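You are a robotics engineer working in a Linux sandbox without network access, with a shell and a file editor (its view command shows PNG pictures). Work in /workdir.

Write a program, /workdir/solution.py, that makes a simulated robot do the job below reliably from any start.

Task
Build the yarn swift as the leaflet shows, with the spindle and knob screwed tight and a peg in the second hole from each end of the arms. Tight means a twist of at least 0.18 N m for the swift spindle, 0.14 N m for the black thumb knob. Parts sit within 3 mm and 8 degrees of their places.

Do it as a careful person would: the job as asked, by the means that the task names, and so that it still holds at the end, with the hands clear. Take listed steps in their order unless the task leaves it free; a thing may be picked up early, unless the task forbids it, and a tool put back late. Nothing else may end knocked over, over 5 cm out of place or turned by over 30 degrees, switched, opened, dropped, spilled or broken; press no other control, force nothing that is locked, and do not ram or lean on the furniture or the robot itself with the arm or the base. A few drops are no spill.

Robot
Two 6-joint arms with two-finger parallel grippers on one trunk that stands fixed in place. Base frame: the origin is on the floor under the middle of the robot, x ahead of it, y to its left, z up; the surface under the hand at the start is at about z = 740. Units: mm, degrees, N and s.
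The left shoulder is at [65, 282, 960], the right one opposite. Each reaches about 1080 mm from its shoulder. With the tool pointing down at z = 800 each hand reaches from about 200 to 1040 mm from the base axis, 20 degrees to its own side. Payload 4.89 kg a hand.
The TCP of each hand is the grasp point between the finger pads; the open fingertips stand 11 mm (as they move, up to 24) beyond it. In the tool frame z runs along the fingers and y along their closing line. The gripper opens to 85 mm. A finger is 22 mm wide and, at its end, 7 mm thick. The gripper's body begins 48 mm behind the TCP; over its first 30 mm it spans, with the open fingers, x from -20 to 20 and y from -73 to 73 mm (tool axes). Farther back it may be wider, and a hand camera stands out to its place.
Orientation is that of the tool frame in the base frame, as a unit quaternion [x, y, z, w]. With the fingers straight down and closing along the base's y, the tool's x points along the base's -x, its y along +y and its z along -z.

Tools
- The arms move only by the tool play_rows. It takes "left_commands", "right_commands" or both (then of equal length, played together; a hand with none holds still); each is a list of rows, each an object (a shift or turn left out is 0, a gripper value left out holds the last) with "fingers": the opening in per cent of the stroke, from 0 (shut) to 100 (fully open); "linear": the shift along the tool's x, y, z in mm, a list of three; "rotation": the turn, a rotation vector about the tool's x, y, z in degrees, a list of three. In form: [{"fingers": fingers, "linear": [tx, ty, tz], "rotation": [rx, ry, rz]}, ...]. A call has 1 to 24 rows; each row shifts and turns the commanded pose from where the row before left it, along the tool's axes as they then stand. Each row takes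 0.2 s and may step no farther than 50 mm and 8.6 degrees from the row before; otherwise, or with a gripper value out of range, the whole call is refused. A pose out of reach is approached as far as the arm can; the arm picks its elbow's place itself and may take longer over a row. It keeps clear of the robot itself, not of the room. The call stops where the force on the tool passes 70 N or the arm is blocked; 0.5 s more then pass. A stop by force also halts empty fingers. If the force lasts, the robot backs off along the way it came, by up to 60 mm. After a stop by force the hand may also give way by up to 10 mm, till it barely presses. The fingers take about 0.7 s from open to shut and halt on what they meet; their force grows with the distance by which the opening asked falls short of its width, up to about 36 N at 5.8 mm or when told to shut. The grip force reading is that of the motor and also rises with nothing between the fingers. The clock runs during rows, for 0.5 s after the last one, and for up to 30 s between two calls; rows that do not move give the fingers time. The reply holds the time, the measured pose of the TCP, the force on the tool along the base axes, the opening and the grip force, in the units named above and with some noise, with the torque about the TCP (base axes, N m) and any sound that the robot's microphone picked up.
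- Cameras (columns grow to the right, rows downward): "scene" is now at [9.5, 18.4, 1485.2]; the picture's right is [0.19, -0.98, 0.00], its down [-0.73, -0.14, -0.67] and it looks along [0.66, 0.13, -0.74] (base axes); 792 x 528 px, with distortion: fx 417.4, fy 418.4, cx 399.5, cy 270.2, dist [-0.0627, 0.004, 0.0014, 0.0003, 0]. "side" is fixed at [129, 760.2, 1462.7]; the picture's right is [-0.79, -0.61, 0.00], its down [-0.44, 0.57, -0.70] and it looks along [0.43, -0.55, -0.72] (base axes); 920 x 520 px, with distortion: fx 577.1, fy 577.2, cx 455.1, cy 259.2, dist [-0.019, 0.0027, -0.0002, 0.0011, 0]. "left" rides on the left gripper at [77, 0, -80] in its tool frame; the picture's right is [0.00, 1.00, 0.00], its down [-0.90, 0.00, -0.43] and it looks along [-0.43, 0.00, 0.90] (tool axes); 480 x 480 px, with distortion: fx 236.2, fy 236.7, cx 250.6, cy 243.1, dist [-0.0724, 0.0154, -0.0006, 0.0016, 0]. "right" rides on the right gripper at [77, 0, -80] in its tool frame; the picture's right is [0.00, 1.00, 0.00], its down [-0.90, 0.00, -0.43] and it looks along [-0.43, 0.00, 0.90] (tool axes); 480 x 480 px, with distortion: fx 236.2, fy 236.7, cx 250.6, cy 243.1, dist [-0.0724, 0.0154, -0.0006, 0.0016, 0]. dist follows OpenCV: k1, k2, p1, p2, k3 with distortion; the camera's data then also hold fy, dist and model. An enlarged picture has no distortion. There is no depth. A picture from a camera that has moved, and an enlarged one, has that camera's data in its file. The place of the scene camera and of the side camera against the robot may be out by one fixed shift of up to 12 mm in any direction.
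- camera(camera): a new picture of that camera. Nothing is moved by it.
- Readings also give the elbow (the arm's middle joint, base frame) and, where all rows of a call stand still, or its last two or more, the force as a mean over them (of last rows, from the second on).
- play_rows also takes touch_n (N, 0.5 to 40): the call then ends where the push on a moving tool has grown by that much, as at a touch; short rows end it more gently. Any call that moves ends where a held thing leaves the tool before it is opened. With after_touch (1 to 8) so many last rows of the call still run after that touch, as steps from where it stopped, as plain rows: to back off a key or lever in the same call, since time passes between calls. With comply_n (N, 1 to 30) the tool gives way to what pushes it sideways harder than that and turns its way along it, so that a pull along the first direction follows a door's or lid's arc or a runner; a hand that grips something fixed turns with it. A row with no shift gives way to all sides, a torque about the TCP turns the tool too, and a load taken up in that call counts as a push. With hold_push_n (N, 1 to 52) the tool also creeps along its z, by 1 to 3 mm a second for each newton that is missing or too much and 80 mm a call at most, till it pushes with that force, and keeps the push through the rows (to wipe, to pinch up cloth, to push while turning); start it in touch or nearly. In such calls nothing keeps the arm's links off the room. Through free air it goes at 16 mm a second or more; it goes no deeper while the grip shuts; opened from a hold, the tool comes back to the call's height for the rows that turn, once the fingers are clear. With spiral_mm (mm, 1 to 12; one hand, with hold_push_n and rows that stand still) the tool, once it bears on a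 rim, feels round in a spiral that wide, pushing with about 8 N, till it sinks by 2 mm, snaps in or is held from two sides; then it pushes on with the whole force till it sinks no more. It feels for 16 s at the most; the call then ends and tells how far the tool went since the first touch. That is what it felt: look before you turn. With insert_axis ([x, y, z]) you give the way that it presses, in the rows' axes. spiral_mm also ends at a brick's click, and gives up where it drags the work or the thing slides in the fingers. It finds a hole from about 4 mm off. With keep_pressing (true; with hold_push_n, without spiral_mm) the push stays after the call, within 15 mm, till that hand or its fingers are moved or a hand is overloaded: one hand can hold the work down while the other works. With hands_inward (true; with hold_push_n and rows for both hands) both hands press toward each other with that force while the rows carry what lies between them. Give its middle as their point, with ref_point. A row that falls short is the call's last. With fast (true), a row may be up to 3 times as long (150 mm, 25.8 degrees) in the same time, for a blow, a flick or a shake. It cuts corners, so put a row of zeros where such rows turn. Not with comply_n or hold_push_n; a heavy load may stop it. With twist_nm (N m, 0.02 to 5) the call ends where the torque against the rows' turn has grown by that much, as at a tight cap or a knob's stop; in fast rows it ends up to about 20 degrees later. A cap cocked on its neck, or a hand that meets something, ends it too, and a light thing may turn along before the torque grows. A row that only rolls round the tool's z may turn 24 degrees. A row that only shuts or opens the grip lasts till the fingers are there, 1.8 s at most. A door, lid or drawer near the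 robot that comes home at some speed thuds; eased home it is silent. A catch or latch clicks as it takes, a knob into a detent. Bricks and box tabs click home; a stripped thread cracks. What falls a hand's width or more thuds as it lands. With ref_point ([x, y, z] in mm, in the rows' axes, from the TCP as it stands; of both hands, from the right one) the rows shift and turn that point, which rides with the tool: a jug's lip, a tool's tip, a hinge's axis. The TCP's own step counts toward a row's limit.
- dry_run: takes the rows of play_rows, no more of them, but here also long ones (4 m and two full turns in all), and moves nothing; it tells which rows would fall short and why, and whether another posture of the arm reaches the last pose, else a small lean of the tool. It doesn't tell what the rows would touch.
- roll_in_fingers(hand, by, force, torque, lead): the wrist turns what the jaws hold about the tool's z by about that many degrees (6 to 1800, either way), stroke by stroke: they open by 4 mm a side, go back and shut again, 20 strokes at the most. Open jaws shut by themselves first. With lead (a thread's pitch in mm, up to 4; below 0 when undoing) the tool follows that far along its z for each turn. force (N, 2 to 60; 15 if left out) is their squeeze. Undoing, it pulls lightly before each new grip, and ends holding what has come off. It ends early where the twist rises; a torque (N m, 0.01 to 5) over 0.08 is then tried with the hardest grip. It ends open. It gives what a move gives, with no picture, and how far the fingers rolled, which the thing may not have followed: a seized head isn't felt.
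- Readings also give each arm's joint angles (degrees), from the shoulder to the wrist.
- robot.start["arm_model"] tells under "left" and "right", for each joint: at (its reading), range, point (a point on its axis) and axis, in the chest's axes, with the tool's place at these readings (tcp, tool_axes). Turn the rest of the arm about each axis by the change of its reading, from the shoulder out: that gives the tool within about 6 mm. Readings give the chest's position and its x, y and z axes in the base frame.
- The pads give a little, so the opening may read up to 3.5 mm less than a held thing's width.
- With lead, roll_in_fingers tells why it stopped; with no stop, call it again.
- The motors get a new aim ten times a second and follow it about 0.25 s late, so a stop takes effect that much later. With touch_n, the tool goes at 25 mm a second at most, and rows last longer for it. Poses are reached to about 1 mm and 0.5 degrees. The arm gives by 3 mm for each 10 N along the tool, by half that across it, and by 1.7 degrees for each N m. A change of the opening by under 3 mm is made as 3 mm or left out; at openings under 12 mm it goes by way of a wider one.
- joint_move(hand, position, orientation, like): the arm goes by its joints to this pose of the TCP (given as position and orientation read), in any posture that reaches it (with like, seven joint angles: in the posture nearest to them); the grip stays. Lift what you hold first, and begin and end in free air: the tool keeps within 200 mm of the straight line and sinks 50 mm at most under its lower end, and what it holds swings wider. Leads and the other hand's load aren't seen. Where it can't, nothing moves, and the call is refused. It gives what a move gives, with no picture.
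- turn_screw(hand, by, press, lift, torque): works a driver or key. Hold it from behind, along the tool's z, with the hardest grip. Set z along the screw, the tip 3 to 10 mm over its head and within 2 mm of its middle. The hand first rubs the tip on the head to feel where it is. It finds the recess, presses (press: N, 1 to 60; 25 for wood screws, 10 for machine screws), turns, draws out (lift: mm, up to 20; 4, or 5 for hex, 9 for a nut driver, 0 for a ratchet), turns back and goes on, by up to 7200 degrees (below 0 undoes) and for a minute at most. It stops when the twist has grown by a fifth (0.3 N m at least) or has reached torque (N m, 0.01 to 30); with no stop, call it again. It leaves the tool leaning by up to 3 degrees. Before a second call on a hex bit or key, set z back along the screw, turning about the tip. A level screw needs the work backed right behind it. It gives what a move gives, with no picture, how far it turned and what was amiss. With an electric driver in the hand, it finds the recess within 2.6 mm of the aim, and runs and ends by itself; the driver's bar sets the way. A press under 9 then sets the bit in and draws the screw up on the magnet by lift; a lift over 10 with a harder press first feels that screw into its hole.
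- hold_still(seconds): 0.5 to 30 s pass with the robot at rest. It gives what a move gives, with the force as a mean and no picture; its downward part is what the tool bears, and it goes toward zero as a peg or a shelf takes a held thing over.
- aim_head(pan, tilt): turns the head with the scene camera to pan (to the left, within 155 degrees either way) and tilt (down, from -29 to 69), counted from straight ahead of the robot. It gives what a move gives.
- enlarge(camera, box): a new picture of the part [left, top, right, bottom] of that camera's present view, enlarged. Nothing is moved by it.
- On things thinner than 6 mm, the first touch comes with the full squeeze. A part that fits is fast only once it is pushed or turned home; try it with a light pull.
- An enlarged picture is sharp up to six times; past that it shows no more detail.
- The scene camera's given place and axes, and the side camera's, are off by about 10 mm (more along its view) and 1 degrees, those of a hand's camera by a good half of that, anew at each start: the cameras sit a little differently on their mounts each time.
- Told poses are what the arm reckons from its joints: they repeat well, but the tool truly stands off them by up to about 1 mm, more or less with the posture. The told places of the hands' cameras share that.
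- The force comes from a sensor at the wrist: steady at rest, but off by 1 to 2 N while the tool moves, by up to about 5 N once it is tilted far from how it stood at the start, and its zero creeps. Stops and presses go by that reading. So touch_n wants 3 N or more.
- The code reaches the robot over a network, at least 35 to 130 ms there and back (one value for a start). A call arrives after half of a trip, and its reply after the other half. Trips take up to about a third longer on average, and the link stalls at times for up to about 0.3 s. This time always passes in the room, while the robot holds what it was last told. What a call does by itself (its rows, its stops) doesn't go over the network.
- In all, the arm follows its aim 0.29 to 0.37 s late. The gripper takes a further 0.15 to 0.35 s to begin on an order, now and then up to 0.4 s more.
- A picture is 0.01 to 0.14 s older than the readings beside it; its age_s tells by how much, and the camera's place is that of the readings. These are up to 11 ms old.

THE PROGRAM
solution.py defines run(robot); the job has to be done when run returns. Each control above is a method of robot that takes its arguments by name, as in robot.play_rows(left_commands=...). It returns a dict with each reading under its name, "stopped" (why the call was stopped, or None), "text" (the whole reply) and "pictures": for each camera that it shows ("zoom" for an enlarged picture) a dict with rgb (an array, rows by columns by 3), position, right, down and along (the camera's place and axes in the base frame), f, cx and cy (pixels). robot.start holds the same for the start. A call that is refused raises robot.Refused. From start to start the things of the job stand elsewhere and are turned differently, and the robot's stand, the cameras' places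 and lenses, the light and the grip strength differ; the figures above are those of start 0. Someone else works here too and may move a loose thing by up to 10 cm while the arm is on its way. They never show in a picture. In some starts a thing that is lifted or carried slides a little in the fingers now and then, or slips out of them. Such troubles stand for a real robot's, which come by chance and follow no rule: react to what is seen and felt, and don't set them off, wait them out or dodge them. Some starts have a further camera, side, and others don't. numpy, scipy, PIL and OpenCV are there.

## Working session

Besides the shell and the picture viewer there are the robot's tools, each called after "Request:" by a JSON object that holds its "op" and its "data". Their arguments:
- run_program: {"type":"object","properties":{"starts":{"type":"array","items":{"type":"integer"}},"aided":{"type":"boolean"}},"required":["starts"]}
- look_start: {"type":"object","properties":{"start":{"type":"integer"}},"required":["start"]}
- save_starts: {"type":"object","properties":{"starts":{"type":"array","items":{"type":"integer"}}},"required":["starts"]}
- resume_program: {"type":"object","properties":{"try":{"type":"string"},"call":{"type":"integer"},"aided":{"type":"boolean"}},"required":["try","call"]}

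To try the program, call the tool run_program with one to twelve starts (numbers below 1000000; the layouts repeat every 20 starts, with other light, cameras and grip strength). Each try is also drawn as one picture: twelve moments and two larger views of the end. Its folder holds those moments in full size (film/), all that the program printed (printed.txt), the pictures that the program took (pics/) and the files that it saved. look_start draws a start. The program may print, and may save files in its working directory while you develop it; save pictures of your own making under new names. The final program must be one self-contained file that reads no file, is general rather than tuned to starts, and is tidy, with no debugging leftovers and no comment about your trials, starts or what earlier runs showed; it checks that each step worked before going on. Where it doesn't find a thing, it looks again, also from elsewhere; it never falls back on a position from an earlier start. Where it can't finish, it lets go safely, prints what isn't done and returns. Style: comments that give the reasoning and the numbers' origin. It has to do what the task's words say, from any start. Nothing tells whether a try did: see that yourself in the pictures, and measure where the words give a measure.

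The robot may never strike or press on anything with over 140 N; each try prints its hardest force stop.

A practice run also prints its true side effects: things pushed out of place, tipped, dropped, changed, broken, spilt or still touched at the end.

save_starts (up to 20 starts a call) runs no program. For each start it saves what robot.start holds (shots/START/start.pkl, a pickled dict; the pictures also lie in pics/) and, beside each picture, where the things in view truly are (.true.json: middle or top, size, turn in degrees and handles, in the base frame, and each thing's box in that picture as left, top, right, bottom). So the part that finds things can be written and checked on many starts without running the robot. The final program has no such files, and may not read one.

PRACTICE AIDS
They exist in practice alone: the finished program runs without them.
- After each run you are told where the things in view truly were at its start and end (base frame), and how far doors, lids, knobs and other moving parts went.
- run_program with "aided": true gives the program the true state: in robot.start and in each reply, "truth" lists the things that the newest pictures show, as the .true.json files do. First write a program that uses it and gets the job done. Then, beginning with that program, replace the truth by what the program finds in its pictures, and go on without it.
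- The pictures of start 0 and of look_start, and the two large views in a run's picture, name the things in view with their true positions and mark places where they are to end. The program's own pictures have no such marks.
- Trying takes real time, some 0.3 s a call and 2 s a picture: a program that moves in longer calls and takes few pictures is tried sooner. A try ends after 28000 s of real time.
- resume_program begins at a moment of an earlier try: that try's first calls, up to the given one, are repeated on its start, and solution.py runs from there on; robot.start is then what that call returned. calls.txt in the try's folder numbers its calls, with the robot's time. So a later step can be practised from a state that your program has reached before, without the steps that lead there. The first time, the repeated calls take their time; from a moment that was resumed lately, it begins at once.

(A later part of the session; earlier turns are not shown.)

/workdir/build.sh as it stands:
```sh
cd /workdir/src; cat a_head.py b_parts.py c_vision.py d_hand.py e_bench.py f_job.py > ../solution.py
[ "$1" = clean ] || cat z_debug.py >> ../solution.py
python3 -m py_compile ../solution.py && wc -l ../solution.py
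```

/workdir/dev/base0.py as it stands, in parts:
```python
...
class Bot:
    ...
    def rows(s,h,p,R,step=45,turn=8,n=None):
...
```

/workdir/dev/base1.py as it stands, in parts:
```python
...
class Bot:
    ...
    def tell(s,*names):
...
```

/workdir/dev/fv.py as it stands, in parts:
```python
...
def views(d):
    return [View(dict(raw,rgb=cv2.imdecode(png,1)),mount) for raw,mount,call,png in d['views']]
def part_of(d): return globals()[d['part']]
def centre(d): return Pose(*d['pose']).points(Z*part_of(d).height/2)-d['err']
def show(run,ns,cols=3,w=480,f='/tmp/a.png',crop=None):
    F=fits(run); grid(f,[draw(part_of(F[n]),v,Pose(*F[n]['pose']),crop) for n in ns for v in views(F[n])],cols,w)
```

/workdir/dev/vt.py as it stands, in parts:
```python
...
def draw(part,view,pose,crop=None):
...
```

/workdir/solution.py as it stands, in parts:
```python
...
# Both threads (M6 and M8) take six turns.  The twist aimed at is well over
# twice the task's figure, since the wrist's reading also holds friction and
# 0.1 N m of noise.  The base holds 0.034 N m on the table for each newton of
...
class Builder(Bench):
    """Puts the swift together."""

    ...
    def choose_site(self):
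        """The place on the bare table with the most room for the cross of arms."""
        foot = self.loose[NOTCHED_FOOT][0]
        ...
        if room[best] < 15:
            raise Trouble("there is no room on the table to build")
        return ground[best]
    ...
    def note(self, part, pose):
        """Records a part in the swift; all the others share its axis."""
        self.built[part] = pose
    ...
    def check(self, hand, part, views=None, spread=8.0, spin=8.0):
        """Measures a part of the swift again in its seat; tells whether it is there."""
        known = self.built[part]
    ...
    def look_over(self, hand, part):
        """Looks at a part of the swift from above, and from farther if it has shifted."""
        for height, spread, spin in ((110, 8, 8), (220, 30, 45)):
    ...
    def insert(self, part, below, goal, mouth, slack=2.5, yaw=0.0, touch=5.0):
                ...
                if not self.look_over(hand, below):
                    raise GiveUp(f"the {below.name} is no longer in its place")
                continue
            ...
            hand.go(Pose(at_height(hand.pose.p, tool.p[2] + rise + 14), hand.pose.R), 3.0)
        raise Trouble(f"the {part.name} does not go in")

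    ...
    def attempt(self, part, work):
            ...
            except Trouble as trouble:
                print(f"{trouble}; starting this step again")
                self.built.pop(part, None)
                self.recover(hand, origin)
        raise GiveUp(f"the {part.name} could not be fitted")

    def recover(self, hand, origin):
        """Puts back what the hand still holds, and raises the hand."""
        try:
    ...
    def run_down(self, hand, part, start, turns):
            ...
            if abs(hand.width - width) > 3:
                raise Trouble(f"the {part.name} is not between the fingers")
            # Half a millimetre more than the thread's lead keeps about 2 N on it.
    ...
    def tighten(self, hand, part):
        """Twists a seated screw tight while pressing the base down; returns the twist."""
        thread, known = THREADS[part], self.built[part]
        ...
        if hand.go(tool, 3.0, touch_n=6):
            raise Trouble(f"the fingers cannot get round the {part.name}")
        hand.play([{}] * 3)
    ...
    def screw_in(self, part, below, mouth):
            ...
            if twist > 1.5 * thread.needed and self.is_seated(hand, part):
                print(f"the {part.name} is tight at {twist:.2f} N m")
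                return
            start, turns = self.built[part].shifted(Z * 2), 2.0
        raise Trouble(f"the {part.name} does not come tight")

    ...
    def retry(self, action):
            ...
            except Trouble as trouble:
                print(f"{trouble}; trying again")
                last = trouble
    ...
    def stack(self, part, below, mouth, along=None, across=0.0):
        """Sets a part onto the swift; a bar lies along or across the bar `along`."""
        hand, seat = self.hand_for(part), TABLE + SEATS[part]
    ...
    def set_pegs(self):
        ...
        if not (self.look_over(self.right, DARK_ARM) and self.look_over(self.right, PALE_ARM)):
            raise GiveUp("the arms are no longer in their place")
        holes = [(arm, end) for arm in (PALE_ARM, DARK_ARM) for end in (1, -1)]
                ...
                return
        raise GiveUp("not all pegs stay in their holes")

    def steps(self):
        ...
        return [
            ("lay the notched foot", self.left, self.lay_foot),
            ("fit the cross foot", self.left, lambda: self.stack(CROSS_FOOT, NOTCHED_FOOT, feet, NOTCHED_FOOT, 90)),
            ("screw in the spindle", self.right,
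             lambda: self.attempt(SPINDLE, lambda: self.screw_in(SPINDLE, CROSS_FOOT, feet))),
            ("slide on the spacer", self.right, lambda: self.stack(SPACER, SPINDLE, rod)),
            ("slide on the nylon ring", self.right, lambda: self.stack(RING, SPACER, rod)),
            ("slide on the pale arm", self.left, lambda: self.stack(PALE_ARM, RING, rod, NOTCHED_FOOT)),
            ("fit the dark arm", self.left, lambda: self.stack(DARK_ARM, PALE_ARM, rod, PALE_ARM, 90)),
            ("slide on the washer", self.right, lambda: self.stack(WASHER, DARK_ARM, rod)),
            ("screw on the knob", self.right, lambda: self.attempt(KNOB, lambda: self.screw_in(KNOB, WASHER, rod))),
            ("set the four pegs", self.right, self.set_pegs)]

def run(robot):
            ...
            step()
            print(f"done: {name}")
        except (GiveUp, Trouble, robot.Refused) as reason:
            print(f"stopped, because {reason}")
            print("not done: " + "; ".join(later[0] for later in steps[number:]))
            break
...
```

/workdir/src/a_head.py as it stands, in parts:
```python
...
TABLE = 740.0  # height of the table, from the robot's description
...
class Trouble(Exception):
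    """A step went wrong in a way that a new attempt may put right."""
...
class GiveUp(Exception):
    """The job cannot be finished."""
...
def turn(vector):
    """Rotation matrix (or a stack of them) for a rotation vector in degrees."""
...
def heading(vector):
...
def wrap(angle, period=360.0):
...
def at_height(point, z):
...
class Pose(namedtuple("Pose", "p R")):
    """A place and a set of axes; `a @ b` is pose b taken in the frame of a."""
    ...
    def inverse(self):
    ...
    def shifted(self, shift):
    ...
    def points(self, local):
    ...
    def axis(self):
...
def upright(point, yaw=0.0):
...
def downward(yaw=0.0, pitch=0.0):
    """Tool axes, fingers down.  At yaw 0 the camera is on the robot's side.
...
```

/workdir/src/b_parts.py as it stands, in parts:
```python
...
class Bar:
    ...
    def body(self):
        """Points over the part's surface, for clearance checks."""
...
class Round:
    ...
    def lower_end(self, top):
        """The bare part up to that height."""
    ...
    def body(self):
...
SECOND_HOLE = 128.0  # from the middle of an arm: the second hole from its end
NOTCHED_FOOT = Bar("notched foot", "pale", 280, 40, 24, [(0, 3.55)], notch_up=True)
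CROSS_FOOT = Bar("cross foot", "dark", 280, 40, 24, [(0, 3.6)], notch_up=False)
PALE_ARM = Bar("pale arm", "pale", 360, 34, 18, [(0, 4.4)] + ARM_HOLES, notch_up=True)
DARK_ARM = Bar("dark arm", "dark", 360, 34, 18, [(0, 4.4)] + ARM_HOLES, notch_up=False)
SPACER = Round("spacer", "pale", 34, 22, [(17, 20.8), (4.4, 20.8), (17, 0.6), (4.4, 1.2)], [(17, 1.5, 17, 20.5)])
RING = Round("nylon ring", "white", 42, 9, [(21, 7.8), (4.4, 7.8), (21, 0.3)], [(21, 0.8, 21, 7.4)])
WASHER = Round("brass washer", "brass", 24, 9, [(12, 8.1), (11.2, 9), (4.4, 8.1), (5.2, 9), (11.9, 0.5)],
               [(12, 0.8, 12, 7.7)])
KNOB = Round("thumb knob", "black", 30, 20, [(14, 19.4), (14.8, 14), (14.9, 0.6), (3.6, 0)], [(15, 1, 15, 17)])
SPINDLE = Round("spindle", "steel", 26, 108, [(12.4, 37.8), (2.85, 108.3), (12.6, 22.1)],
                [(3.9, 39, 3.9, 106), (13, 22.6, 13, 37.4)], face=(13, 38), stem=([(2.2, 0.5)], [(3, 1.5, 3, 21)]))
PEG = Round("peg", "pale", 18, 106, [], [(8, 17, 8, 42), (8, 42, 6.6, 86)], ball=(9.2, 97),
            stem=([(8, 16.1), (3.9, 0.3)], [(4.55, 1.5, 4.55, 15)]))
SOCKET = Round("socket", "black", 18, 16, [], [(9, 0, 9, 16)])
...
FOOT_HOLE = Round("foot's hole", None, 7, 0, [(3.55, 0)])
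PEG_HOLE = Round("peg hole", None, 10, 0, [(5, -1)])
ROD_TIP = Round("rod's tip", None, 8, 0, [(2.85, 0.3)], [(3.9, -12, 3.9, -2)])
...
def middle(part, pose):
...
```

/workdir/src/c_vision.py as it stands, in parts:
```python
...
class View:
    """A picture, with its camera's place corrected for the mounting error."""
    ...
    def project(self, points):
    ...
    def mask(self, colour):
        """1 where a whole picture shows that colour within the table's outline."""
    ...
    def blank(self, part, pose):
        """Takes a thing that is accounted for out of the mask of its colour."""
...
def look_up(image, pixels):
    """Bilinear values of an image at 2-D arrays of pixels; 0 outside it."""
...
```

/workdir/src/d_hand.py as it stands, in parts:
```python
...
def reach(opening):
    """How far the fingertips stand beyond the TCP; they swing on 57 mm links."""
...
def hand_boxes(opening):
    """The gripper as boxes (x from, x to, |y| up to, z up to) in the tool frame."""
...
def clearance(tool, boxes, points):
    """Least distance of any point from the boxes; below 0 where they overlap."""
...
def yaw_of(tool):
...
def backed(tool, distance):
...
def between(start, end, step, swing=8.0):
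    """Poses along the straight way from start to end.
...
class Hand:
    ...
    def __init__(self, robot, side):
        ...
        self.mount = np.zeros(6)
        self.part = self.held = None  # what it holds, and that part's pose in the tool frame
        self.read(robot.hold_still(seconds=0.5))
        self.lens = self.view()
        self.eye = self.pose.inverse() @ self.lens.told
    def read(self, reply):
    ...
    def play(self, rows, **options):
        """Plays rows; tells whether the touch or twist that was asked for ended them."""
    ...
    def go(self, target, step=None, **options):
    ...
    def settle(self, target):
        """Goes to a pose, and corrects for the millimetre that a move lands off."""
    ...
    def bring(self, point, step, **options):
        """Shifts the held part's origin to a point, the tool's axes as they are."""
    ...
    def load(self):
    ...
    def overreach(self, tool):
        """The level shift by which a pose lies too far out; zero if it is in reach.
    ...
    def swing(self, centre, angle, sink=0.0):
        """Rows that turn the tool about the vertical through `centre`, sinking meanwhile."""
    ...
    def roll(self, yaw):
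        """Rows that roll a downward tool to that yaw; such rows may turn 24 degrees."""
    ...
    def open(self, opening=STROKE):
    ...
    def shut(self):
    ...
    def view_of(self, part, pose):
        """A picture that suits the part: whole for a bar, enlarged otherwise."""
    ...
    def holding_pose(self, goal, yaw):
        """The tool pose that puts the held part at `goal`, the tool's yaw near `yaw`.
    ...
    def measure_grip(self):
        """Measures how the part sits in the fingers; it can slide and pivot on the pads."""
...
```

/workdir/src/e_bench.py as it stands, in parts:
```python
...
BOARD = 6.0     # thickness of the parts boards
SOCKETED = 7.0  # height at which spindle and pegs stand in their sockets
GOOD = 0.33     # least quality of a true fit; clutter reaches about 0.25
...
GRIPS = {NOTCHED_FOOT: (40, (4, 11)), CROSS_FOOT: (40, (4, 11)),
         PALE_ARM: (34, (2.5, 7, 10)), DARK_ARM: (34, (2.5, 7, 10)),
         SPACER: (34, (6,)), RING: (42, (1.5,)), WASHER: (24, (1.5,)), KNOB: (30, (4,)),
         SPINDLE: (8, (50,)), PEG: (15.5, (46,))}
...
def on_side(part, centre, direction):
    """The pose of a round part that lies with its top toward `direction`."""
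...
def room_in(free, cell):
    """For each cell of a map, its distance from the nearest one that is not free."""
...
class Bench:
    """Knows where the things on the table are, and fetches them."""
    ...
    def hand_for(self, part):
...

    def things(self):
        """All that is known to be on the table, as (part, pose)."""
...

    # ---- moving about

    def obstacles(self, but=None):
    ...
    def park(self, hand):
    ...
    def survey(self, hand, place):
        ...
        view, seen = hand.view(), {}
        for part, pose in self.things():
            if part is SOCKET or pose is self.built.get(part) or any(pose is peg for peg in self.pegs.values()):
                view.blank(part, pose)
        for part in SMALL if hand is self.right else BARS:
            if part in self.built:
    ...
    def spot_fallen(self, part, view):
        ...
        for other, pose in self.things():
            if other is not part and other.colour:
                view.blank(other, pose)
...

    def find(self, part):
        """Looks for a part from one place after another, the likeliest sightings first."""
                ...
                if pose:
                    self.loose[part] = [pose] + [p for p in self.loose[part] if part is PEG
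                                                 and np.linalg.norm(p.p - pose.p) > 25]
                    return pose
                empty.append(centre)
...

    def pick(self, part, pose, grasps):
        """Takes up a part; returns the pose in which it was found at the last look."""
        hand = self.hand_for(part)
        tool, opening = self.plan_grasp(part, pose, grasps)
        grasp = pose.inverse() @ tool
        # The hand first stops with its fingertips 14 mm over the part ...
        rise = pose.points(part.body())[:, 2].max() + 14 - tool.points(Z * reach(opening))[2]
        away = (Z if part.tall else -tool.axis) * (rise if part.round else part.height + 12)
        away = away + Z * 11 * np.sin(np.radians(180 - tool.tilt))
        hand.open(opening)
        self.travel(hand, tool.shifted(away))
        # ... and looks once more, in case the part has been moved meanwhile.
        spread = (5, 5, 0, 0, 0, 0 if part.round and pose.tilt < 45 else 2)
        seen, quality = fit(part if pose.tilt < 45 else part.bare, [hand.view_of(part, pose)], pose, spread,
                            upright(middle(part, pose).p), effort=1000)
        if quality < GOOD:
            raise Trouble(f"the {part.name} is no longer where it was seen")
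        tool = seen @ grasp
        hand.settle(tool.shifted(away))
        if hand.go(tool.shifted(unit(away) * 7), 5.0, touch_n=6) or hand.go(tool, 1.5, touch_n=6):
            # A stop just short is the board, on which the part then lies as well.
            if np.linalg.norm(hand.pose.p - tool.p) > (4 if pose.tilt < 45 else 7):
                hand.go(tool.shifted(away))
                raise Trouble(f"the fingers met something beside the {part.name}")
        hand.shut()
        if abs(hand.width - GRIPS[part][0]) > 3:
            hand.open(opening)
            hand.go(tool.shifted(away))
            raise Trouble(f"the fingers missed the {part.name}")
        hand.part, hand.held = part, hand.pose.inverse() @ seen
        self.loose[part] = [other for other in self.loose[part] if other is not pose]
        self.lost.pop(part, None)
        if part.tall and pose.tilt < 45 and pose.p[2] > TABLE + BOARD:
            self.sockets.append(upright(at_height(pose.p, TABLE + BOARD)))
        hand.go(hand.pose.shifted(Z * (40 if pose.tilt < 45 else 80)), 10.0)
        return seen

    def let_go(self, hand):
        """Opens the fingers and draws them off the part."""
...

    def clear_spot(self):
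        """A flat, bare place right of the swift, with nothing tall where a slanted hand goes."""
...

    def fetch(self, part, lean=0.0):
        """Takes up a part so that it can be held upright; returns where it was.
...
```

```bash
cd /workdir && python3 - <<'E'
p='src/e_bench.py'; s=open(p).read()
i=s.index('    def things(self):'); j=s.index('    # ---- moving about')
s=s[:i]+'''    def fixed(self):
        """What stays where it is, as (part, pose)."""
        return (list(self.built.items()) + [(PEG, pose) for pose in self.pegs.values()]
                + [(SOCKET, pose) for pose in self.sockets])

    def things(self):
        return self.fixed() + [(part, pose) for part, poses in self.loose.items() for pose in poses]

'''+s[j:]
s=s.replace('''        for part, pose in self.things():
            if part is SOCKET or pose is self.built.get(part) or any(pose is peg for peg in self.pegs.values()):
                view.blank(part, pose)
''','''        for part, pose in self.fixed():
            view.blank(part, pose)
''')
s=s.replace("if other is not part and other.colour:","if other is not part:")
i=s.index('    def pick(self'); j=s.index('    def let_go')
s=s[:i]+'''    def pick(self, part, pose, grasps):
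        hand, standing = self.hand_for(part), pose.tilt < 45
        tool, opening = self.plan_grasp(part, pose, grasps)
        # The hand first stops with its fingertips 16 mm over the part ...
        top = pose.points(part.body())[:, 2].max()
        approach = (top + 16 - tool.points(Z * reach(opening))[2]) / -tool.axis[2]
        hand.open(opening)
        self.travel(hand, backed(tool, approach))
        # ... and looks once more, in case the part has been moved meanwhile.
        seen, quality = fit(part if standing else part.bare, [hand.view_of(part, pose)], pose,
                            (5, 5, 0, 0, 0, 0 if part.round and standing else 2),
                            upright(middle(part, pose).p), effort=1000)
        if quality < GOOD:
            raise Trouble(f"the {part.name} is no longer where it was seen")
        tool = seen @ pose.inverse() @ tool
        hand.settle(backed(tool, approach))
        if hand.go(backed(tool, 7), 5.0, touch_n=6) or hand.go(tool, 1.5, touch_n=6):
            # A stop just short is at the board, on which the part then rests as well.
            if np.linalg.norm(hand.pose.p - tool.p) > (4 if standing else 7):
                hand.go(backed(tool, approach))
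                raise Trouble(f"the fingers met something beside the {part.name}")
        hand.shut()
        if abs(hand.width - GRIPS[part][0]) > 3:
            hand.open(opening)
            hand.go(backed(tool, approach))
            raise Trouble(f"the fingers missed the {part.name}")
        hand.part, hand.held, hand.origin = part, hand.pose.inverse() @ seen, (seen, yaw_of(tool))
        self.loose[part] = [other for other in self.loose[part] if other is not pose]
        if part.tall and standing and abs(pose.p[2] - TABLE - SOCKETED) < 0.1:
            self.sockets.append(upright(at_height(pose.p, TABLE + BOARD)))
        else:
            self.lost.pop(part, None)
        hand.go(hand.pose.shifted(Z * (40 if standing else 80)), 10.0)

'''+s[j:]
i=s.index('    def fetch(self')
s=s[:i]+'''    def fetch(self, part, lean):
        """Takes up a part so that it can be held upright.

        One that has fallen over is laid in a clear place with its top to the
        right, taken there at a slant and given a quarter turn.  One that is on
        its head takes two such turns.
        """
        hand, place = self.hand_for(part), None
        for _ in range(6):
            pose = self.find(part)
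            if pose.tilt < 45:
                self.pick(part, pose, self.standing_grasps(part, pose, lean))
                return
            if place is None:
                place = self.clear_place()
                self.note_loose(part, pose)
            lying = on_side(part, place + Z * part.width / 2, -90)
            ready = np.linalg.norm(pose.p - lying.p) < 60 and pose.axis @ lying.axis > 0.85
            self.pick(part, pose, self.fallen_grasps(part, pose, ready or pose.tilt > 135))
            if ready and part.tall:
                return
            if ready:
                self.set_down(hand, upright(place), 0.0)
            else:
                self.set_down(hand, lying, -90.0 if hand.held.axis[0] < 0 else 90.0)
            self.lost[part] = place
        raise Trouble(f"the {part.name} cannot be stood up")
'''
s=s.replace('def clear_spot','def clear_place')
s=s.replace('''                    self.loose[part] = [pose] + [p for p in self.loose[part] if part is PEG
                                                 and np.linalg.norm(p.p - pose.p) > 25]
''','''                    self.note_loose(part, pose)
''')
s=s.replace('''    def find(self, part):''','''    def note_loose(self, part, pose):
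        others = [other for other in self.loose[part] if part is PEG and np.linalg.norm(other.p - pose.p) > 25]
        self.loose[part] = [pose] + others

    def find(self, part):''')
open(p,'w').write(s)
p='src/d_hand.py'; s=open(p).read()
s=s.replace('''that part's pose in the tool frame
''','''that part's pose in the tool frame
        self.origin = None            # where that part lay, and the yaw at which it was taken
''')
open(p,'w').write(s)
E
cat > src/f_job.py <<'E'


# ------------------------------------------------------------------ building

# Heights of the parts' undersides in the finished swift: sums of the parts'
# heights, the half-laps sharing one level.
SEATS = {part: TABLE + height for part, height in (
    (NOTCHED_FOOT, 0), (CROSS_FOOT, 0), (SPINDLE, 2), (SPACER, 40), (RING, 62),
    (PALE_ARM, 71), (DARK_ARM, 71), (WASHER, 89), (KNOB, 99), (PEG, 73))}
FEET_TOP, ARMS_TOP, ROD_TOP = TABLE + 24, TABLE + 89, TABLE + 110

# How each part goes in, in heights of its underside: where it meets the swift,
# where it is safely engaged and would fall home by itself, and how low it is
# carried.  mark is the feature aimed at, and touch the force that ends the way.
Way = namedtuple("Way", "mouth engaged end mark touch")
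WAYS = {part: Way(ROD_TOP, ROD_TOP - 8, SEATS[part], ROD_TIP, 5) for part in (SPACER, RING, PALE_ARM, WASHER)}
WAYS[CROSS_FOOT] = Way(FEET_TOP, FEET_TOP - 15, SEATS[CROSS_FOOT], None, 5)
WAYS[DARK_ARM] = Way(ROD_TOP, ROD_TOP - 17, SEATS[DARK_ARM], ROD_TIP, 5)  # its bore begins 9 up, over its notch
WAYS[SPINDLE] = Way(FEET_TOP, FEET_TOP - 7, SEATS[SPINDLE] + 5, FOOT_HOLE, 4)
WAYS[KNOB] = Way(ROD_TOP, ROD_TOP - 1.5, SEATS[KNOB] + 6.5, ROD_TIP, 4)
# The arms rock under a single newton at their ends, too little to be felt, and
# throw out the other pegs as they spring back.  So a peg is let go in the mouth.
WAYS[PEG] = Way(ARMS_TOP, ARMS_TOP - 2.5, ARMS_TOP - 4, PEG_HOLE, 3)

# Both threads (M6 and M8) take six turns.  The twist aimed at is twice the
# task's figure, since the wrist's reading has 0.05 N m of noise.  The base holds
# 0.034 N m on the table for each newton of weight and press, which sets the press.
Thread = namedtuple("Thread", "pitch needed press")
THREADS = {SPINDLE: Thread(1.0, 0.18, 10.0), KNOB: Thread(1.25, 0.14, 5.0)}
TURNS = 6
STROKE_YAWS = 145.0, -120.0  # keeps the last joint inside its range of 175 either way


class Builder(Bench):
    """Puts the swift together."""

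    stuck = None  # the pose of a part that has stopped short on the swift

    # ---- the place to build on

    def choose_site(self):
        """The place on the bare table with the most room for the cross of arms."""
        foot = self.loose[NOTCHED_FOOT][0]
        view, _ = self.survey(self.left, (min(foot.p[0], 650) - 20, foot.p[1], TABLE + 400))
        free = look_up(view.mask("table"), view.project(self.GROUND)) > 0.5
        # The foot's own place counts as free, with the strip that its height hides.
        u, v, _ = np.moveaxis(np.abs(foot.inverse().points(self.GROUND)), 2, 0)
        free |= (u < NOTCHED_FOOT.length / 2 + 18) & (v < NOTCHED_FOOT.width / 2 + 16)
        # Lying diagonally, the cross needs the least width between the boards.
        span = int(PALE_ARM.length / 2 / np.sqrt(2) / self.CELL)
        cross = np.eye(2 * span + 1, dtype=np.uint8)
        room = cv2.erode(room_in(free, self.CELL), cross | cross[::-1])
        # 25 mm of room is a must and 60 is plenty; in between, room is traded
        # for the right hand's reach, which ends near 880.
        far = np.linalg.norm((self.GROUND - self.right.base)[..., :2], axis=-1)
        merit = (3 * np.minimum(room, 25) + 0.3 * np.minimum(room, 60) + 0.05 * room
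                 - 0.5 * np.maximum(far - 800, 0) - 0.06 * np.linalg.norm(self.GROUND - [520, 0, TABLE], axis=-1))
        best = np.unravel_index(merit.argmax(), merit.shape)
        if room[best] < 15:
            raise Trouble("there is no room on the table to build")
        return self.GROUND[best]

    def give_way(self, hand):
        """Moves the other hand aside.  The left one waits where it sees the swift from the side."""
        if hand is self.left:
            self.park(self.right)
        else:
            axes, camera = downward(-90, -33), self.built[NOTCHED_FOOT].p + [0, 450, 330]
            self.travel(self.left, Pose(camera - axes @ self.left.eye.p, axes))

    # ---- the swift so far

    def note(self, part, pose):
        """Records a part in the swift; all the others share its axis."""
        self.built[part] = pose
        for other, known in self.built.items():
            self.built[other] = Pose(at_height(pose.p, known.p[2]), known.R)

    def check(self, hand, part, spread=8.0, spin=8.0):
        """Measures a part of the swift again in its seat; tells whether it is there."""
        known = self.built[part]
        pose, quality = fit(part, [hand.view_of(part, known)], known,
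                            (spread, spread, 0, 0, 0, 0 if part.round else spin), effort=int(300 * spread))
        if quality > GOOD:
            self.note(part, pose)
        return quality > GOOD

    def look_over(self, hand, part):
        """Looks at a part of the swift from above, and from farther if it has shifted."""
        for height, spread, spin in ((110, 8, 8), (220, 30, 45)):
            self.hover(hand, Pose(self.built[part].points(Z * part.height) + [45, 0, height], downward()))
            if self.check(hand, part, spread, spin):
                return True
        return False

    def is_seated(self, part, seat, slack=3.0):
        """Whether two views show a part in its seat; if so, it is recorded there."""
        hand, lean = self.hand_for(part), 0 if part.round else 6
        self.built[part] = seat
        for _ in range(2):
            known = self.built[part].shifted(Z * 3)
            pose, quality = fit(part, self.stereo(hand, part, known), known,
                                (8, 8, 11, lean, lean, lean), effort=6000)
            if quality > GOOD or not self.look_over(hand, part):
                break
        del self.built[part]
        if quality <= GOOD:
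            return False
        askew = not part.round and abs(wrap(pose.yaw - seat.yaw, 180)) > 4.5
        if abs(pose.p[2] - seat.p[2]) > slack or pose.tilt > 3.5 or askew:
            self.stuck = pose
            return False
        self.note(part, upright(at_height(pose.p, seat.p[2]), pose.yaw))
        return True

    # ---- setting parts in

    def watch(self, hole, mark):
        """Measures the lower end of a held spindle or peg from the side.

        The hand's own camera cannot tell a tilt toward itself from a slide.  The
        left camera can; it is first lined up on the hole, which cancels its errors.
        """
        hand, side = self.right, self.left.view(hole.p + Z * 30, 110)
        seen, quality = fit(mark, [side], hole, (6, 6, 0, 0, 0, 0), Pose(hole.p, side.camera.R), effort=1500)
        if quality > 0.45:
            side.camera = side.camera.shifted(hole.p - seen.p)
            pose, quality = fit(hand.part.lower_end(42), [side], hand.load, (7, 0, 9, 0, 6, 0),
                                Pose(hand.load.p, hand.pose.R), effort=6000)
            if quality > 0.4:
                hand.held = hand.pose.inverse() @ pose

    def aim(self, hand, below, goal):
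        """The held part's pose in the mouth, from a last look; None if the swift has shifted."""
        part, way = hand.part, WAYS[hand.part]
        hand.measure_grip()
        if not part.tall and not self.check(hand, below):
            return None
        mouth = Pose(at_height(goal().p, way.mouth), goal().R)
        if way.mark:
            spread = 6 if part.tall else 2.5
            seen, quality = fit(way.mark, [hand.view(mouth.p, 60)], mouth, (spread, spread, 0, 0, 0, 0), effort=1200)
            if quality < 0.5:
                return None if part.tall else mouth
            mouth = seen
            if part.tall:
                self.watch(mouth, way.mark)
        return mouth

    def insert(self, part, below, goal, yaw=0.0):
        """Lowers the held part toward goal(), which is reckoned from the part `below`."""
        hand, way = self.hand_for(part), WAYS[part]
        # A disc or a bar is first held to one side, where it does not hide its target.
        aside = turn(Z * yaw) @ ([0, 0, 0] if part.tall else [45, 0, 0] if part.round else [0, 55, 0])
        # Should it meet the rim, it tries round about; the first steps lie
        # along the tool's x, in which the camera judges the part least well.
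        for dx, dy, spin in ((0, 0, 0), (0, 0, 0), (1.7, 0, 1), (-1.7, 0, -1), (0, 1.7, 0), (0, -1.7, 0),
                             (3.4, 0, 2), (-3.4, 0, -2)):
            over = Pose(at_height(goal().p, way.mouth + 25) + aside, goal().R)
            self.hover(hand, hand.holding_pose(over, yaw))
            mouth = self.aim(hand, below, goal)
            if mouth is None:
                if not self.look_over(hand, below):
                    raise GiveUp(f"the {below.name} is no longer in its place")
                continue
            mouth = mouth.shifted(turn(Z * yaw) @ [dx, dy, 0]) @ upright((0, 0, 0), spin)
            hand.go(hand.holding_pose(mouth.shifted(Z * 15), yaw))
            # Each short move takes out what the one before landed off to the side.
            for height in (11, 8, 5, 3, 1.5) if part.tall else (10, 7, 5):
                hand.bring(mouth.p + Z * height, 5.0)
            # Slowly through the mouth and onto the seat; a disc goes faster in between.
            for z, step in ((way.mouth - 6, 1.2), (way.end + 4, 4.0 if part.round else 1.2), (way.end, 1.0)):
                z = max(z, way.end)
                if hand.load.p[2] > z + 0.8 and hand.bring(at_height(mouth.p, z), step, touch_n=way.touch):
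                    break
            if hand.load.p[2] < way.engaged:
                return
            print(f"the {part.name} stopped {hand.load.p[2] - way.end:.0f} mm short; trying again")
            hand.bring(at_height(hand.load.p, way.mouth + 14), 3.0)
        raise Trouble(f"the {part.name} does not go in")

    def attempt(self, part, place, is_there, lean=0.0):
        """Fetches a part, places it and looks for it in its place, anew after any trouble."""
        hand = self.hand_for(part)
        for _ in range(8):
            stuck, self.stuck, carried = self.stuck, None, False
            try:
                if stuck:
                    self.pick(part, stuck, self.standing_grasps(part, stuck, lean))
                else:
                    self.fetch(part, lean)
                carried = True
                place()
            except Trouble as trouble:
                print(f"{trouble}; starting this step again")
                if isinstance(trouble, Slipped):
                    self.lost[part] = hand.pose.p
                self.stuck = stuck if not carried and not isinstance(trouble, Slipped) and stuck else None
                self.recover(hand)
            if carried:
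                spot_ = hand.pose.p
                if is_there():
                    return
                print(f"the {part.name} is not in its place")
                self.lost.setdefault(part, spot_)
        raise GiveUp(f"the {part.name} could not be fitted")

    def recover(self, hand):
        """Puts back what the hand still holds, and raises the hand."""
        part = hand.part
        try:
            if part:
                hand.go(hand.pose.shifted(Z * 15), 5.0)
                self.set_down(hand, *hand.origin)
                self.note_loose(part, hand.origin[0])
        except Trouble as trouble:
            print(trouble)
        hand.open(hand.width + 14)
        hand.go(Pose(at_height(hand.pose.p, max(hand.pose.p[2], TABLE + 230)), hand.pose.R), 20.0)

    def retry(self, action):
        for _ in range(4):
            try:
                return action()
            except Trouble as trouble:
                print(f"{trouble}; trying again")
                last = trouble
        raise GiveUp(str(last))

    # ---- screwing

    def run_down(self, part, turns):
        """Spins a screw down in strokes of the wrist until it seats, in about that many turns.

        The twist stop of 0.07 N m lies under the 0.1 at which the thin rod slips
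        in the fingers.
        """
        hand, pitch, (width, (level,)) = self.right, THREADS[part].pitch, GRIPS[part]

        def grip(turned):
            z = SEATS[part] + pitch * max(turns - turned, 0) + level + reach(width)
            return Pose(at_height(self.built[part].p, z), downward(yaw_of(hand.pose)))

        hand.open(width + 20)
        self.travel(hand, Pose(at_height(self.built[part].p, ROD_TOP + 60), downward()))
        if hand.go(grip(0), 4.0, touch_n=6):
            raise Trouble(f"the fingers cannot get round the {part.name}")
        turned = 0.0
        while turned < turns + 1.5:
            hand.go(grip(turned), 5.0)
            hand.play(hand.roll(STROKE_YAWS[0]) + [{}, {"fingers": 0}])
            if abs(hand.width - width) > 3:
                raise Trouble(f"the {part.name} is not between the fingers")
            # Half a millimetre more than the thread's lead keeps about 2 N on it.
            stopped = hand.play([{"linear": [0, 0, 0.75 * pitch + 0.5]}] + hand.roll(STROKE_YAWS[1]), twist_nm=0.07)
            turned += max(STROKE_YAWS[0] - yaw_of(hand.pose), 120) / 360
            hand.open(width + 12)
            if stopped and turned > turns - 1.5:
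                break
        self.lift_off()

    def lift_off(self):
        """Raises the open right hand over the rod and turns it back."""
        hand = self.right
        hand.go(Pose(at_height(hand.pose.p, ROD_TOP + 55), hand.pose.R), 20.0)
        hand.go(Pose(hand.pose.p, downward(yaw_of(hand.pose))))
        hand.play(hand.roll(0.0))

    def tighten(self, part):
        """Twists a seated screw tight while pressing the base down; returns the twist."""
        hand, thread, known = self.right, THREADS[part], self.built[part]
        if part is SPINDLE:
            # By its knurled collar; the hand leans so that the rod passes the palm.
            # The fingers' lower corners are then 3.5 mm over the feet.
            width, centre, pitch, inset, give = 25.2, known.points(Z * 36), -25, 6.5, 1.5
        else:
            width, centre, pitch, inset, give = 30, known.points(Z * 10), 0, 6.0, 3.0
        tool = backed(Pose(centre, downward(90, pitch)), reach(width) - inset)
        hand.open(width + 16)
        self.travel(hand, Pose(at_height(tool.p, ROD_TOP + 45), tool.R))
        hand.settle(tool.shifted(Z * 20))
        if hand.go(tool, 3.0, touch_n=6):
            raise Trouble(f"the fingers cannot get round the {part.name}")
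        rest = []
        for _ in range(4):
            hand.play([{}] * 3)
            rest.append((hand.force, hand.torque))
        force, torque = np.mean(rest, axis=0)
        hand.shut()
        twists, best, total = [0.0, 0.0], 0.0, 0.0
        # Weak fingers slip round before the aim is reached; then half as much again will do.
        while best < (2.0 if total < 60 else 1.5) * thread.needed and total < 130:
            missing = np.clip(thread.press - (hand.force - force)[2], -6, 8)
            # Slipping fingers creep down, and must not come to rub on what lies below.
            missing = missing if hand.pose.p[2] > tool.p[2] - give else min(missing, 0)
            # The arm yields 0.3 mm a newton along the tool and half that across it.
            press = {"linear": (np.array([0.15, 0.15, 0.3]) * (hand.pose.R.T @ (-Z * missing))).tolist()}
            angle = 0 if missing > 4 and len(twists) < 5 else 3 if max(twists[-2:]) > 0.1 else 6
            hand.play([press] + (hand.swing(centre, -angle) if angle else []) + [{}] * 3)
            lever = np.cross(hand.pose.p - centre, hand.force - force) / 1000
            twists.append(float((hand.torque - torque + lever)[2]))
            best, total = max(best, np.mean(twists[-3:])), total + angle
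        hand.go(hand.pose.shifted(Z * 0.3))
        hand.open(width + 16)
        self.lift_off()
        return best

    # ---- the leaflet's steps

    def lay_foot(self):
        """The notched foot goes to a clear place, notch up; it also serves to calibrate the cameras."""
        hand = self.left
        self.survey(self.right, (600, -250, TABLE + 440))
        self.park(self.right)
        self.retry(lambda: self.calibrate(hand, self.find(NOTCHED_FOOT)))
        self.find(NOTCHED_FOOT)
        site = self.retry(self.choose_site)

        def place():
            yaw = 45.0 if yaw_of(hand.pose) > 0 else -45.0
            # Across first and round afterward, so that its ends sweep over bare table.
            self.travel(hand, hand.pose.shifted((site - hand.load.p) * [1, 1, 0]))
            hand.measure_grip()
            self.set_down(hand, upright(site, yaw), yaw)

        def is_there():
            seated = self.is_seated(NOTCHED_FOOT, upright(site, 45.0 if hand.origin[1] > 0 else -45.0))
            if seated and np.linalg.norm(self.built[NOTCHED_FOOT].p - site) > 10:
                del self.built[NOTCHED_FOOT]
            return NOTCHED_FOOT in self.built

        self.attempt(NOTCHED_FOOT, place, is_there)
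        self.give_way(self.right)
        self.note(NOTCHED_FOOT, self.retry(lambda: self.calibrate(self.right, self.built[NOTCHED_FOOT])))

    def stack(self, part, below, along=None, across=0.0):
        """Sets a part onto the swift; a bar lies along or across the bar `along`."""
        def goal():
            return upright(at_height(self.built[below].p, SEATS[part]), self.built[along].yaw + across if along else 0)

        def place():
            self.insert(part, below, goal, 0.0 if part.round else wrap(goal().yaw, 180))
            self.let_go(self.hand_for(part))

        self.attempt(part, place, lambda: self.is_seated(part, goal()))

    def screw_in(self, part, below):
        hand, thread = self.right, THREADS[part]

        def home():
            return upright(at_height(self.built[below].p, SEATS[part]))

        def place():
            # The spindle is held square to the left camera; the knob so that a long stroke follows.
            self.insert(part, below, home, 0.0 if part is SPINDLE else 120.0)
            # The thread is started before letting go, by a short stroke if the hand is slanted.
            angle = -45 if hand.pose.tilt < 155 else STROKE_YAWS[1] - yaw_of(hand.pose)
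            hand.play(hand.swing(hand.load.p, angle, sink=0.5 - thread.pitch * angle / 240), twist_nm=0.3)
            self.let_go(hand)
            self.lift_off()

        turns = TURNS - 0.5
        self.attempt(part, place, lambda: self.is_seated(part, home().shifted(Z * turns * thread.pitch), slack=5.0))
        self.note(part, upright(at_height(self.built[part].p, SEATS[part])))
        for _ in range(5):
            try:
                self.run_down(part, turns)
                turns = 2.0
                twist = self.tighten(part) if self.look_over(hand, part) else 0.0
                if twist > 1.4 * thread.needed and self.is_seated(part, home()):
                    print(f"the {part.name} is tight at {twist:.2f} N m")
                    return
                print(f"the {part.name} is not tight yet")
            except Trouble as trouble:
                print(f"{trouble}; trying again")
                self.recover(hand)
            self.built.setdefault(part, home())
            self.stuck = None
            self.look_over(hand, part)
        raise GiveUp(f"the {part.name} does not come tight")

    def hole(self, arm, end):
        return upright(at_height(self.built[arm].points(X * end * SECOND_HOLE), SEATS[PEG]))

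    def peg_is_in(self, arm, end):
        """Whether the left camera sees a peg standing down in that hole; if so, it is recorded."""
        hole = self.hole(arm, end)
        view = self.left.view(hole.points(Z * 65), 150)
        pose, quality = fit(PEG, [view], hole, (7, 18, 0, 0, 0, 5), Pose(hole.p, view.camera.R), effort=4000)
        self.pegs.pop((arm, end), None)
        # One that hangs in the mouth stands 13 mm higher; the camera errs by up to 4.
        if quality > 0.4 and pose.p[2] - hole.p[2] < 6:
            self.pegs[arm, end] = hole
        elif quality > 0.4:
            self.stuck = hole.shifted(Z * 13)
        return (arm, end) in self.pegs

    def set_peg(self, arm, end):
        hand = self.right
        # For a hole beyond the reach of an upright hand the fingers point outward.
        tool = Pose(self.hole(arm, end).p + Z * 125, downward())
        excess = np.linalg.norm(hand.overreach(tool))
        lean = min(np.degrees(excess / 200), 32.0)
        yaw = heading(tool.p - hand.base) if excess else 0.0

        def place():
            self.insert(PEG, arm, lambda: self.hole(arm, end), yaw)
            self.let_go(hand)

        self.attempt(PEG, place, lambda: self.peg_is_in(arm, end), lean)

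    def set_pegs(self):
        """The holes farthest from the pegs' board come first, so that no peg is passed over."""
        if not (self.look_over(self.right, DARK_ARM) and self.look_over(self.right, PALE_ARM)):
            raise GiveUp("the arms are no longer in their place")
        holes = [(arm, end) for arm in (PALE_ARM, DARK_ARM) for end in (1, -1)]
        holes.sort(key=lambda hole: -self.hole(*hole).p @ [0.3, 1, 0])
        for _ in range(4):
            for hole in holes:
                if hole not in self.pegs and not self.peg_is_in(*hole):
                    self.set_peg(*hole)
            if not self.look_over(self.right, PALE_ARM) or not self.look_over(self.right, DARK_ARM):
                print("the arms are hard to see; going by where they were")
            self.park(self.right)
            if all([self.peg_is_in(*hole) for hole in holes]):
                return
            self.stuck, self.lost[PEG] = None, self.built[KNOB].p
        raise GiveUp("not all pegs stay in their holes")

    def steps(self):
        return [("lay the notched foot", self.left, self.lay_foot),
                ("fit the cross foot", self.left, lambda: self.stack(CROSS_FOOT, NOTCHED_FOOT, NOTCHED_FOOT, 90)),
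                ("screw in the spindle", self.right, lambda: self.screw_in(SPINDLE, CROSS_FOOT)),
                ("slide on the spacer", self.right, lambda: self.stack(SPACER, SPINDLE)),
                ("slide on the nylon ring", self.right, lambda: self.stack(RING, SPACER)),
                ("slide on the pale arm", self.left, lambda: self.stack(PALE_ARM, RING, NOTCHED_FOOT)),
                ("fit the dark arm", self.left, lambda: self.stack(DARK_ARM, PALE_ARM, PALE_ARM, 90)),
                ("slide on the washer", self.right, lambda: self.stack(WASHER, DARK_ARM)),
                ("screw on the knob", self.right, lambda: self.screw_in(KNOB, WASHER)),
                ("set the four pegs", self.right, self.set_pegs)]


def run(robot):
    builder = Builder(robot)
    steps = builder.steps()
    for number, (name, hand, step) in enumerate(steps):
        try:
            builder.give_way(hand)
            step()
            print(f"done: {name}")
        except (GiveUp, Trouble, robot.Refused) as reason:
            print(f"stopped, because {reason}")
            print("not done: " + "; ".join(later[0] for later in steps[number:]))
            break
    for hand in (builder.right, builder.left):
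        try:
            builder.recover(hand)
            builder.park(hand)
        except (Trouble, robot.Refused) as reason:
            print(f"the {hand.side} hand stays where it is, because {reason}")
E
cat > src/z_debug.py <<'E'


# ---- practice-only instrumentation
import pickle, time, traceback, sys, os
np.set_printoptions(precision=1,suppress=True,linewidth=200)
LOG=open('log.txt','w'); NOW={'t':0,'calls':0,'n':0,'k':0}; FITS=open('fits00.pkl','wb')
def log(*a): 
    _print('%6.1f c%d'%(NOW['t'],NOW['calls']),*a,file=LOG,flush=True)
_print=print
def print(*a):
    log('>>>',*a)
    if not str(a[0]).startswith('done') or 'pegs' in a[0]: _print('%.0f'%NOW['t'],*a)
def pp(p): return '%s tilt %.1f yaw %.1f'%(p.p,p.tilt,p.yaw if p.tilt<45 else heading(p.axis))
_View=View.__init__
def _v(self,picture,mount):
    _View(self,picture,mount); self.raw={k:v for k,v in picture.items() if k!='rgb'}; self.call=NOW['calls']; self.truth=NOW.get('truth',[])
View.__init__=_v
_correct=View.correct
def _c(self,mount): _correct(self,mount); self.mount=np.array(mount)
View.correct=_c
TRUE={'notched foot':'notched','cross foot':'cross','pale arm':'pale','dark arm':'dark','spacer':'spacer','nylon ring':'ring','brass washer':'washer','thumb knob':'knob','spindle':'spindle','peg':'peg'}
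def err(part,pose):
    A=NOW.get('truth',[]); get=lambda k:[t for t in A if k in t['name'].split()]
    if part in (ROD_TIP,FOOT_HOLE,PEG_HOLE):
        P=[np.array(t['centre']) for t in get('spindle' if part is ROD_TIP else 'notched')] if part is not PEG_HOLE else [t['centre']+turn(Z*t['yaw'])@X*s*128 for t in get('pale')+get('dark') for s in (1,-1)]
        return '| ERR %s'%min(((pose.p-p)[:2] for p in P),key=np.linalg.norm) if P else ''
    h={'peg':106,'spindle':108}.get(part.name,part.height)
    c=pose.points(Z*h/2); T=get(TRUE.get(part.name,'#'))
    if not T: return ''
    t=min(T,key=lambda t:np.linalg.norm(c-t['centre']))
    return '| ERR %s tilt %s'%(c-t['centre'],t['tilt'])+('' if part.round else ' dyaw %.1f'%wrap(pose.yaw-t['yaw'],180))
def dump(**d):
    global FITS
    if FITS.tell()>25e6: NOW['k']+=1; FITS=open('fits%02d.pkl'%NOW['k'],'wb')
    pickle.dump(d,FITS); FITS.flush()
def pack(v): return (v.raw,v.mount,v.call,cv2.imencode('.jpg',v.rgb.astype(np.uint8),[1,97,cv2.IMWRITE_JPEG_SAMPLING_FACTOR,cv2.IMWRITE_JPEG_SAMPLING_FACTOR_444])[1])
_fit=fit
def fit(part,views,guess,spread,frame=None,effort=2500):
    pose,q=_fit(part,views,guess,spread,frame,effort); who=sys._getframe(1).f_code.co_name
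    if who not in('spot','calibrate'):
        NOW['n']+=1
        log('  fit#%d'%NOW['n'],who,part.name,'q %.2f'%q,pp(pose),'d',pose.p-guess.p,err(part,pose))
        name=[k+e for k,v in list(globals().items()) if isinstance(v,(Bar,Round)) for e,m in (('',v),('.bare',v.bare)) if m is part] or [part.name.upper()+'.lower_end(42)']
        dump(n=NOW['n'],who=who,part=name[0],views=[pack(v) for v in views],cams=[tuple(v.camera) for v in views],guess=tuple(guess),spread=spread,frame=frame and tuple(frame),pose=tuple(pose),q=q,effort=effort,truth=views[-1].truth)
    return pose,q
_spot=spot
def spot(part,view,level,spread,lying=False,count=4):
    r=_spot(part,view,level,spread,lying,count); log('    spot',part.name,'lying' if lying else '%.0f'%level,['%.2f@%.0f,%.0f'%(m,*middle(part,p).p[:2]) for m,p in r[:5] if m>0.15]); return r
def wrap_method(cls,name,after):
    f=getattr(cls,name)
    def g(self,*a,**k):
        r=f(self,*a,**k); after(self,r,*a,**k); return r
    setattr(cls,name,g)
def _play(h,r,rows,**o):
    if o or len(rows)<7 and rows[-1]=={}: log('      ',h.side[0],o,'STOP' if r else '','p',h.pose.p,'yaw %.1f'%yaw_of(h.pose),'F',h.force,'Tz %.2f w %.1f'%(h.torque[2],h.width))
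wrap_method(Hand,'play',_play)
def _survey(b,r,h,p): NOW['n']+=1; log('  survey#%d'%NOW['n'],h.side,h.pose.p); dump(n=NOW['n'],who='survey',views=[pack(r[0])],truth=r[0].truth)
wrap_method(Bench,'survey',_survey)
wrap_method(Hand,'bring',lambda h,r,p,step,**o:log('       bring z %.1f off'%p[2],h.load.p-p,'STOP' if r else '',h.force))
wrap_method(Hand,'shut',lambda h,r:log('  shut w',h.width,h.pose.p))
wrap_method(Bench,'calibrate',lambda b,r,h,f:log('  mount',h.side,np.round(h.mount,2).tolist(),pp(r)))
wrap_method(Bench,'plan_grasp',lambda b,r,part,pose,g:log('  grasp',part.name,pp(pose),'tool yaw %.0f lean %.0f'%(yaw_of(r[0]),180-r[0].tilt),'open',r[1],'clear %.1f'%clearance(r[0],hand_boxes(r[1]),b.obstacles(but=pose))))
wrap_method(Hand,'measure_grip',lambda h,r:log('  held',h.held.p,'axis',h.held.R[:2,2]*57.3))
wrap_method(Builder,'watch',lambda b,r,*a:log('  held',b.right.held.p,'axis',b.right.held.R[:2,2]*57.3))
wrap_method(Builder,'choose_site',lambda b,r:log('  site',r))
wrap_method(Bench,'clear_place',lambda b,r:log('  clear place',r))
class Counted:
    def __init__(s,r): s.r=r; s.start=r.start; s.Refused=r.Refused
    def __getattr__(s,n):
        def f(**k):
            r=getattr(s.r,n)(**k); NOW['calls']+=1; NOW['t']=r.get('t',NOW['t'])
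            if r.get('truth'): NOW['truth']=r['truth']
            if r.get('stopped') and 'as was asked' not in r['stopped'] and 'torque grew' not in r['stopped']: log('  STOPPED',r['stopped'][:200])
            extra=[l for l in r['text'].split('\n') if n=='play_rows' and not l.startswith(('left','right','t:','chest','head','stopped'))]
            if extra: log('  TEXT',[e[:200] for e in extra])
            return r
        return f
START=int(os.getcwd().split('start')[-1]) if 'start' in os.getcwd() else -1
if os.path.exists('/workdir/dev/inject.py'): exec(open('/workdir/dev/inject.py').read())
_run=run
def run(robot):
    t0=time.time(); c0=time.process_time()
    try: _run(Counted(robot))
    except Exception: log(traceback.format_exc()); raise
    finally: log('real',time.time()-t0,'cpu',time.process_time()-c0)
E
python3 - <<'E'
p='/workdir/src/z_debug.py'; s=open(p).read()
s=s.replace("if os.path.exists('/workdir/dev/inject.py'): exec(open('/workdir/dev/inject.py').read())\n","#INJECT\n")
open(p,'w').write(s)
open('/workdir/build.sh','w').write('''cd /workdir/src; cat a_head.py b_parts.py c_vision.py d_hand.py e_bench.py f_job.py > ../solution.py
[ "$1" = clean ] || cat z_debug.py >> ../solution.py
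[ "$1" = clean ] || [ -z "$1" ] || cat ../dev/$1.py >> ../solution.py
python3 -m py_compile ../solution.py && wc -l ../solution.py
''')
p='/workdir/dev/fv.py'; s=open(p).read()
s=s.replace("def part_of(d): return globals()[d['part']]","def part_of(d): return eval(d['part'])")
s=s.replace("    return [View(dict(raw,rgb=cv2.imdecode(png,1)),mount) for raw,mount,call,png in d['views']]","    V=[View(dict(raw,rgb=cv2.imdecode(png,1)),mount) for raw,mount,call,png in d['views']]\n    for v,c in zip(V,d.get('cams',[])): v.camera=Pose(*c)\n    return V")
s=s.replace("[draw(part_of(F[n]),v,Pose(*F[n]['pose']),crop) for n in ns","[draw(part_of(F[n]),v,Pose(*F[n]['pose']),crop) if 'pose' in F[n] else v.rgb.astype(np.uint8) for n in ns")
open(p,'w').write(s)
E
sed -i '/^#INJECT/d' src/z_debug.py; sh build.sh; python3 -m pyflakes solution.py 2>&1 | head; cd /tmp && python3 -c "
import sys; sys.path.insert(0,'/workdir'); import solution; print(solution.Bench.GROUND.shape)"
```

```text
1681 ../solution.py
python3.13: No module named pyflakes
(200, 350, 3)
```

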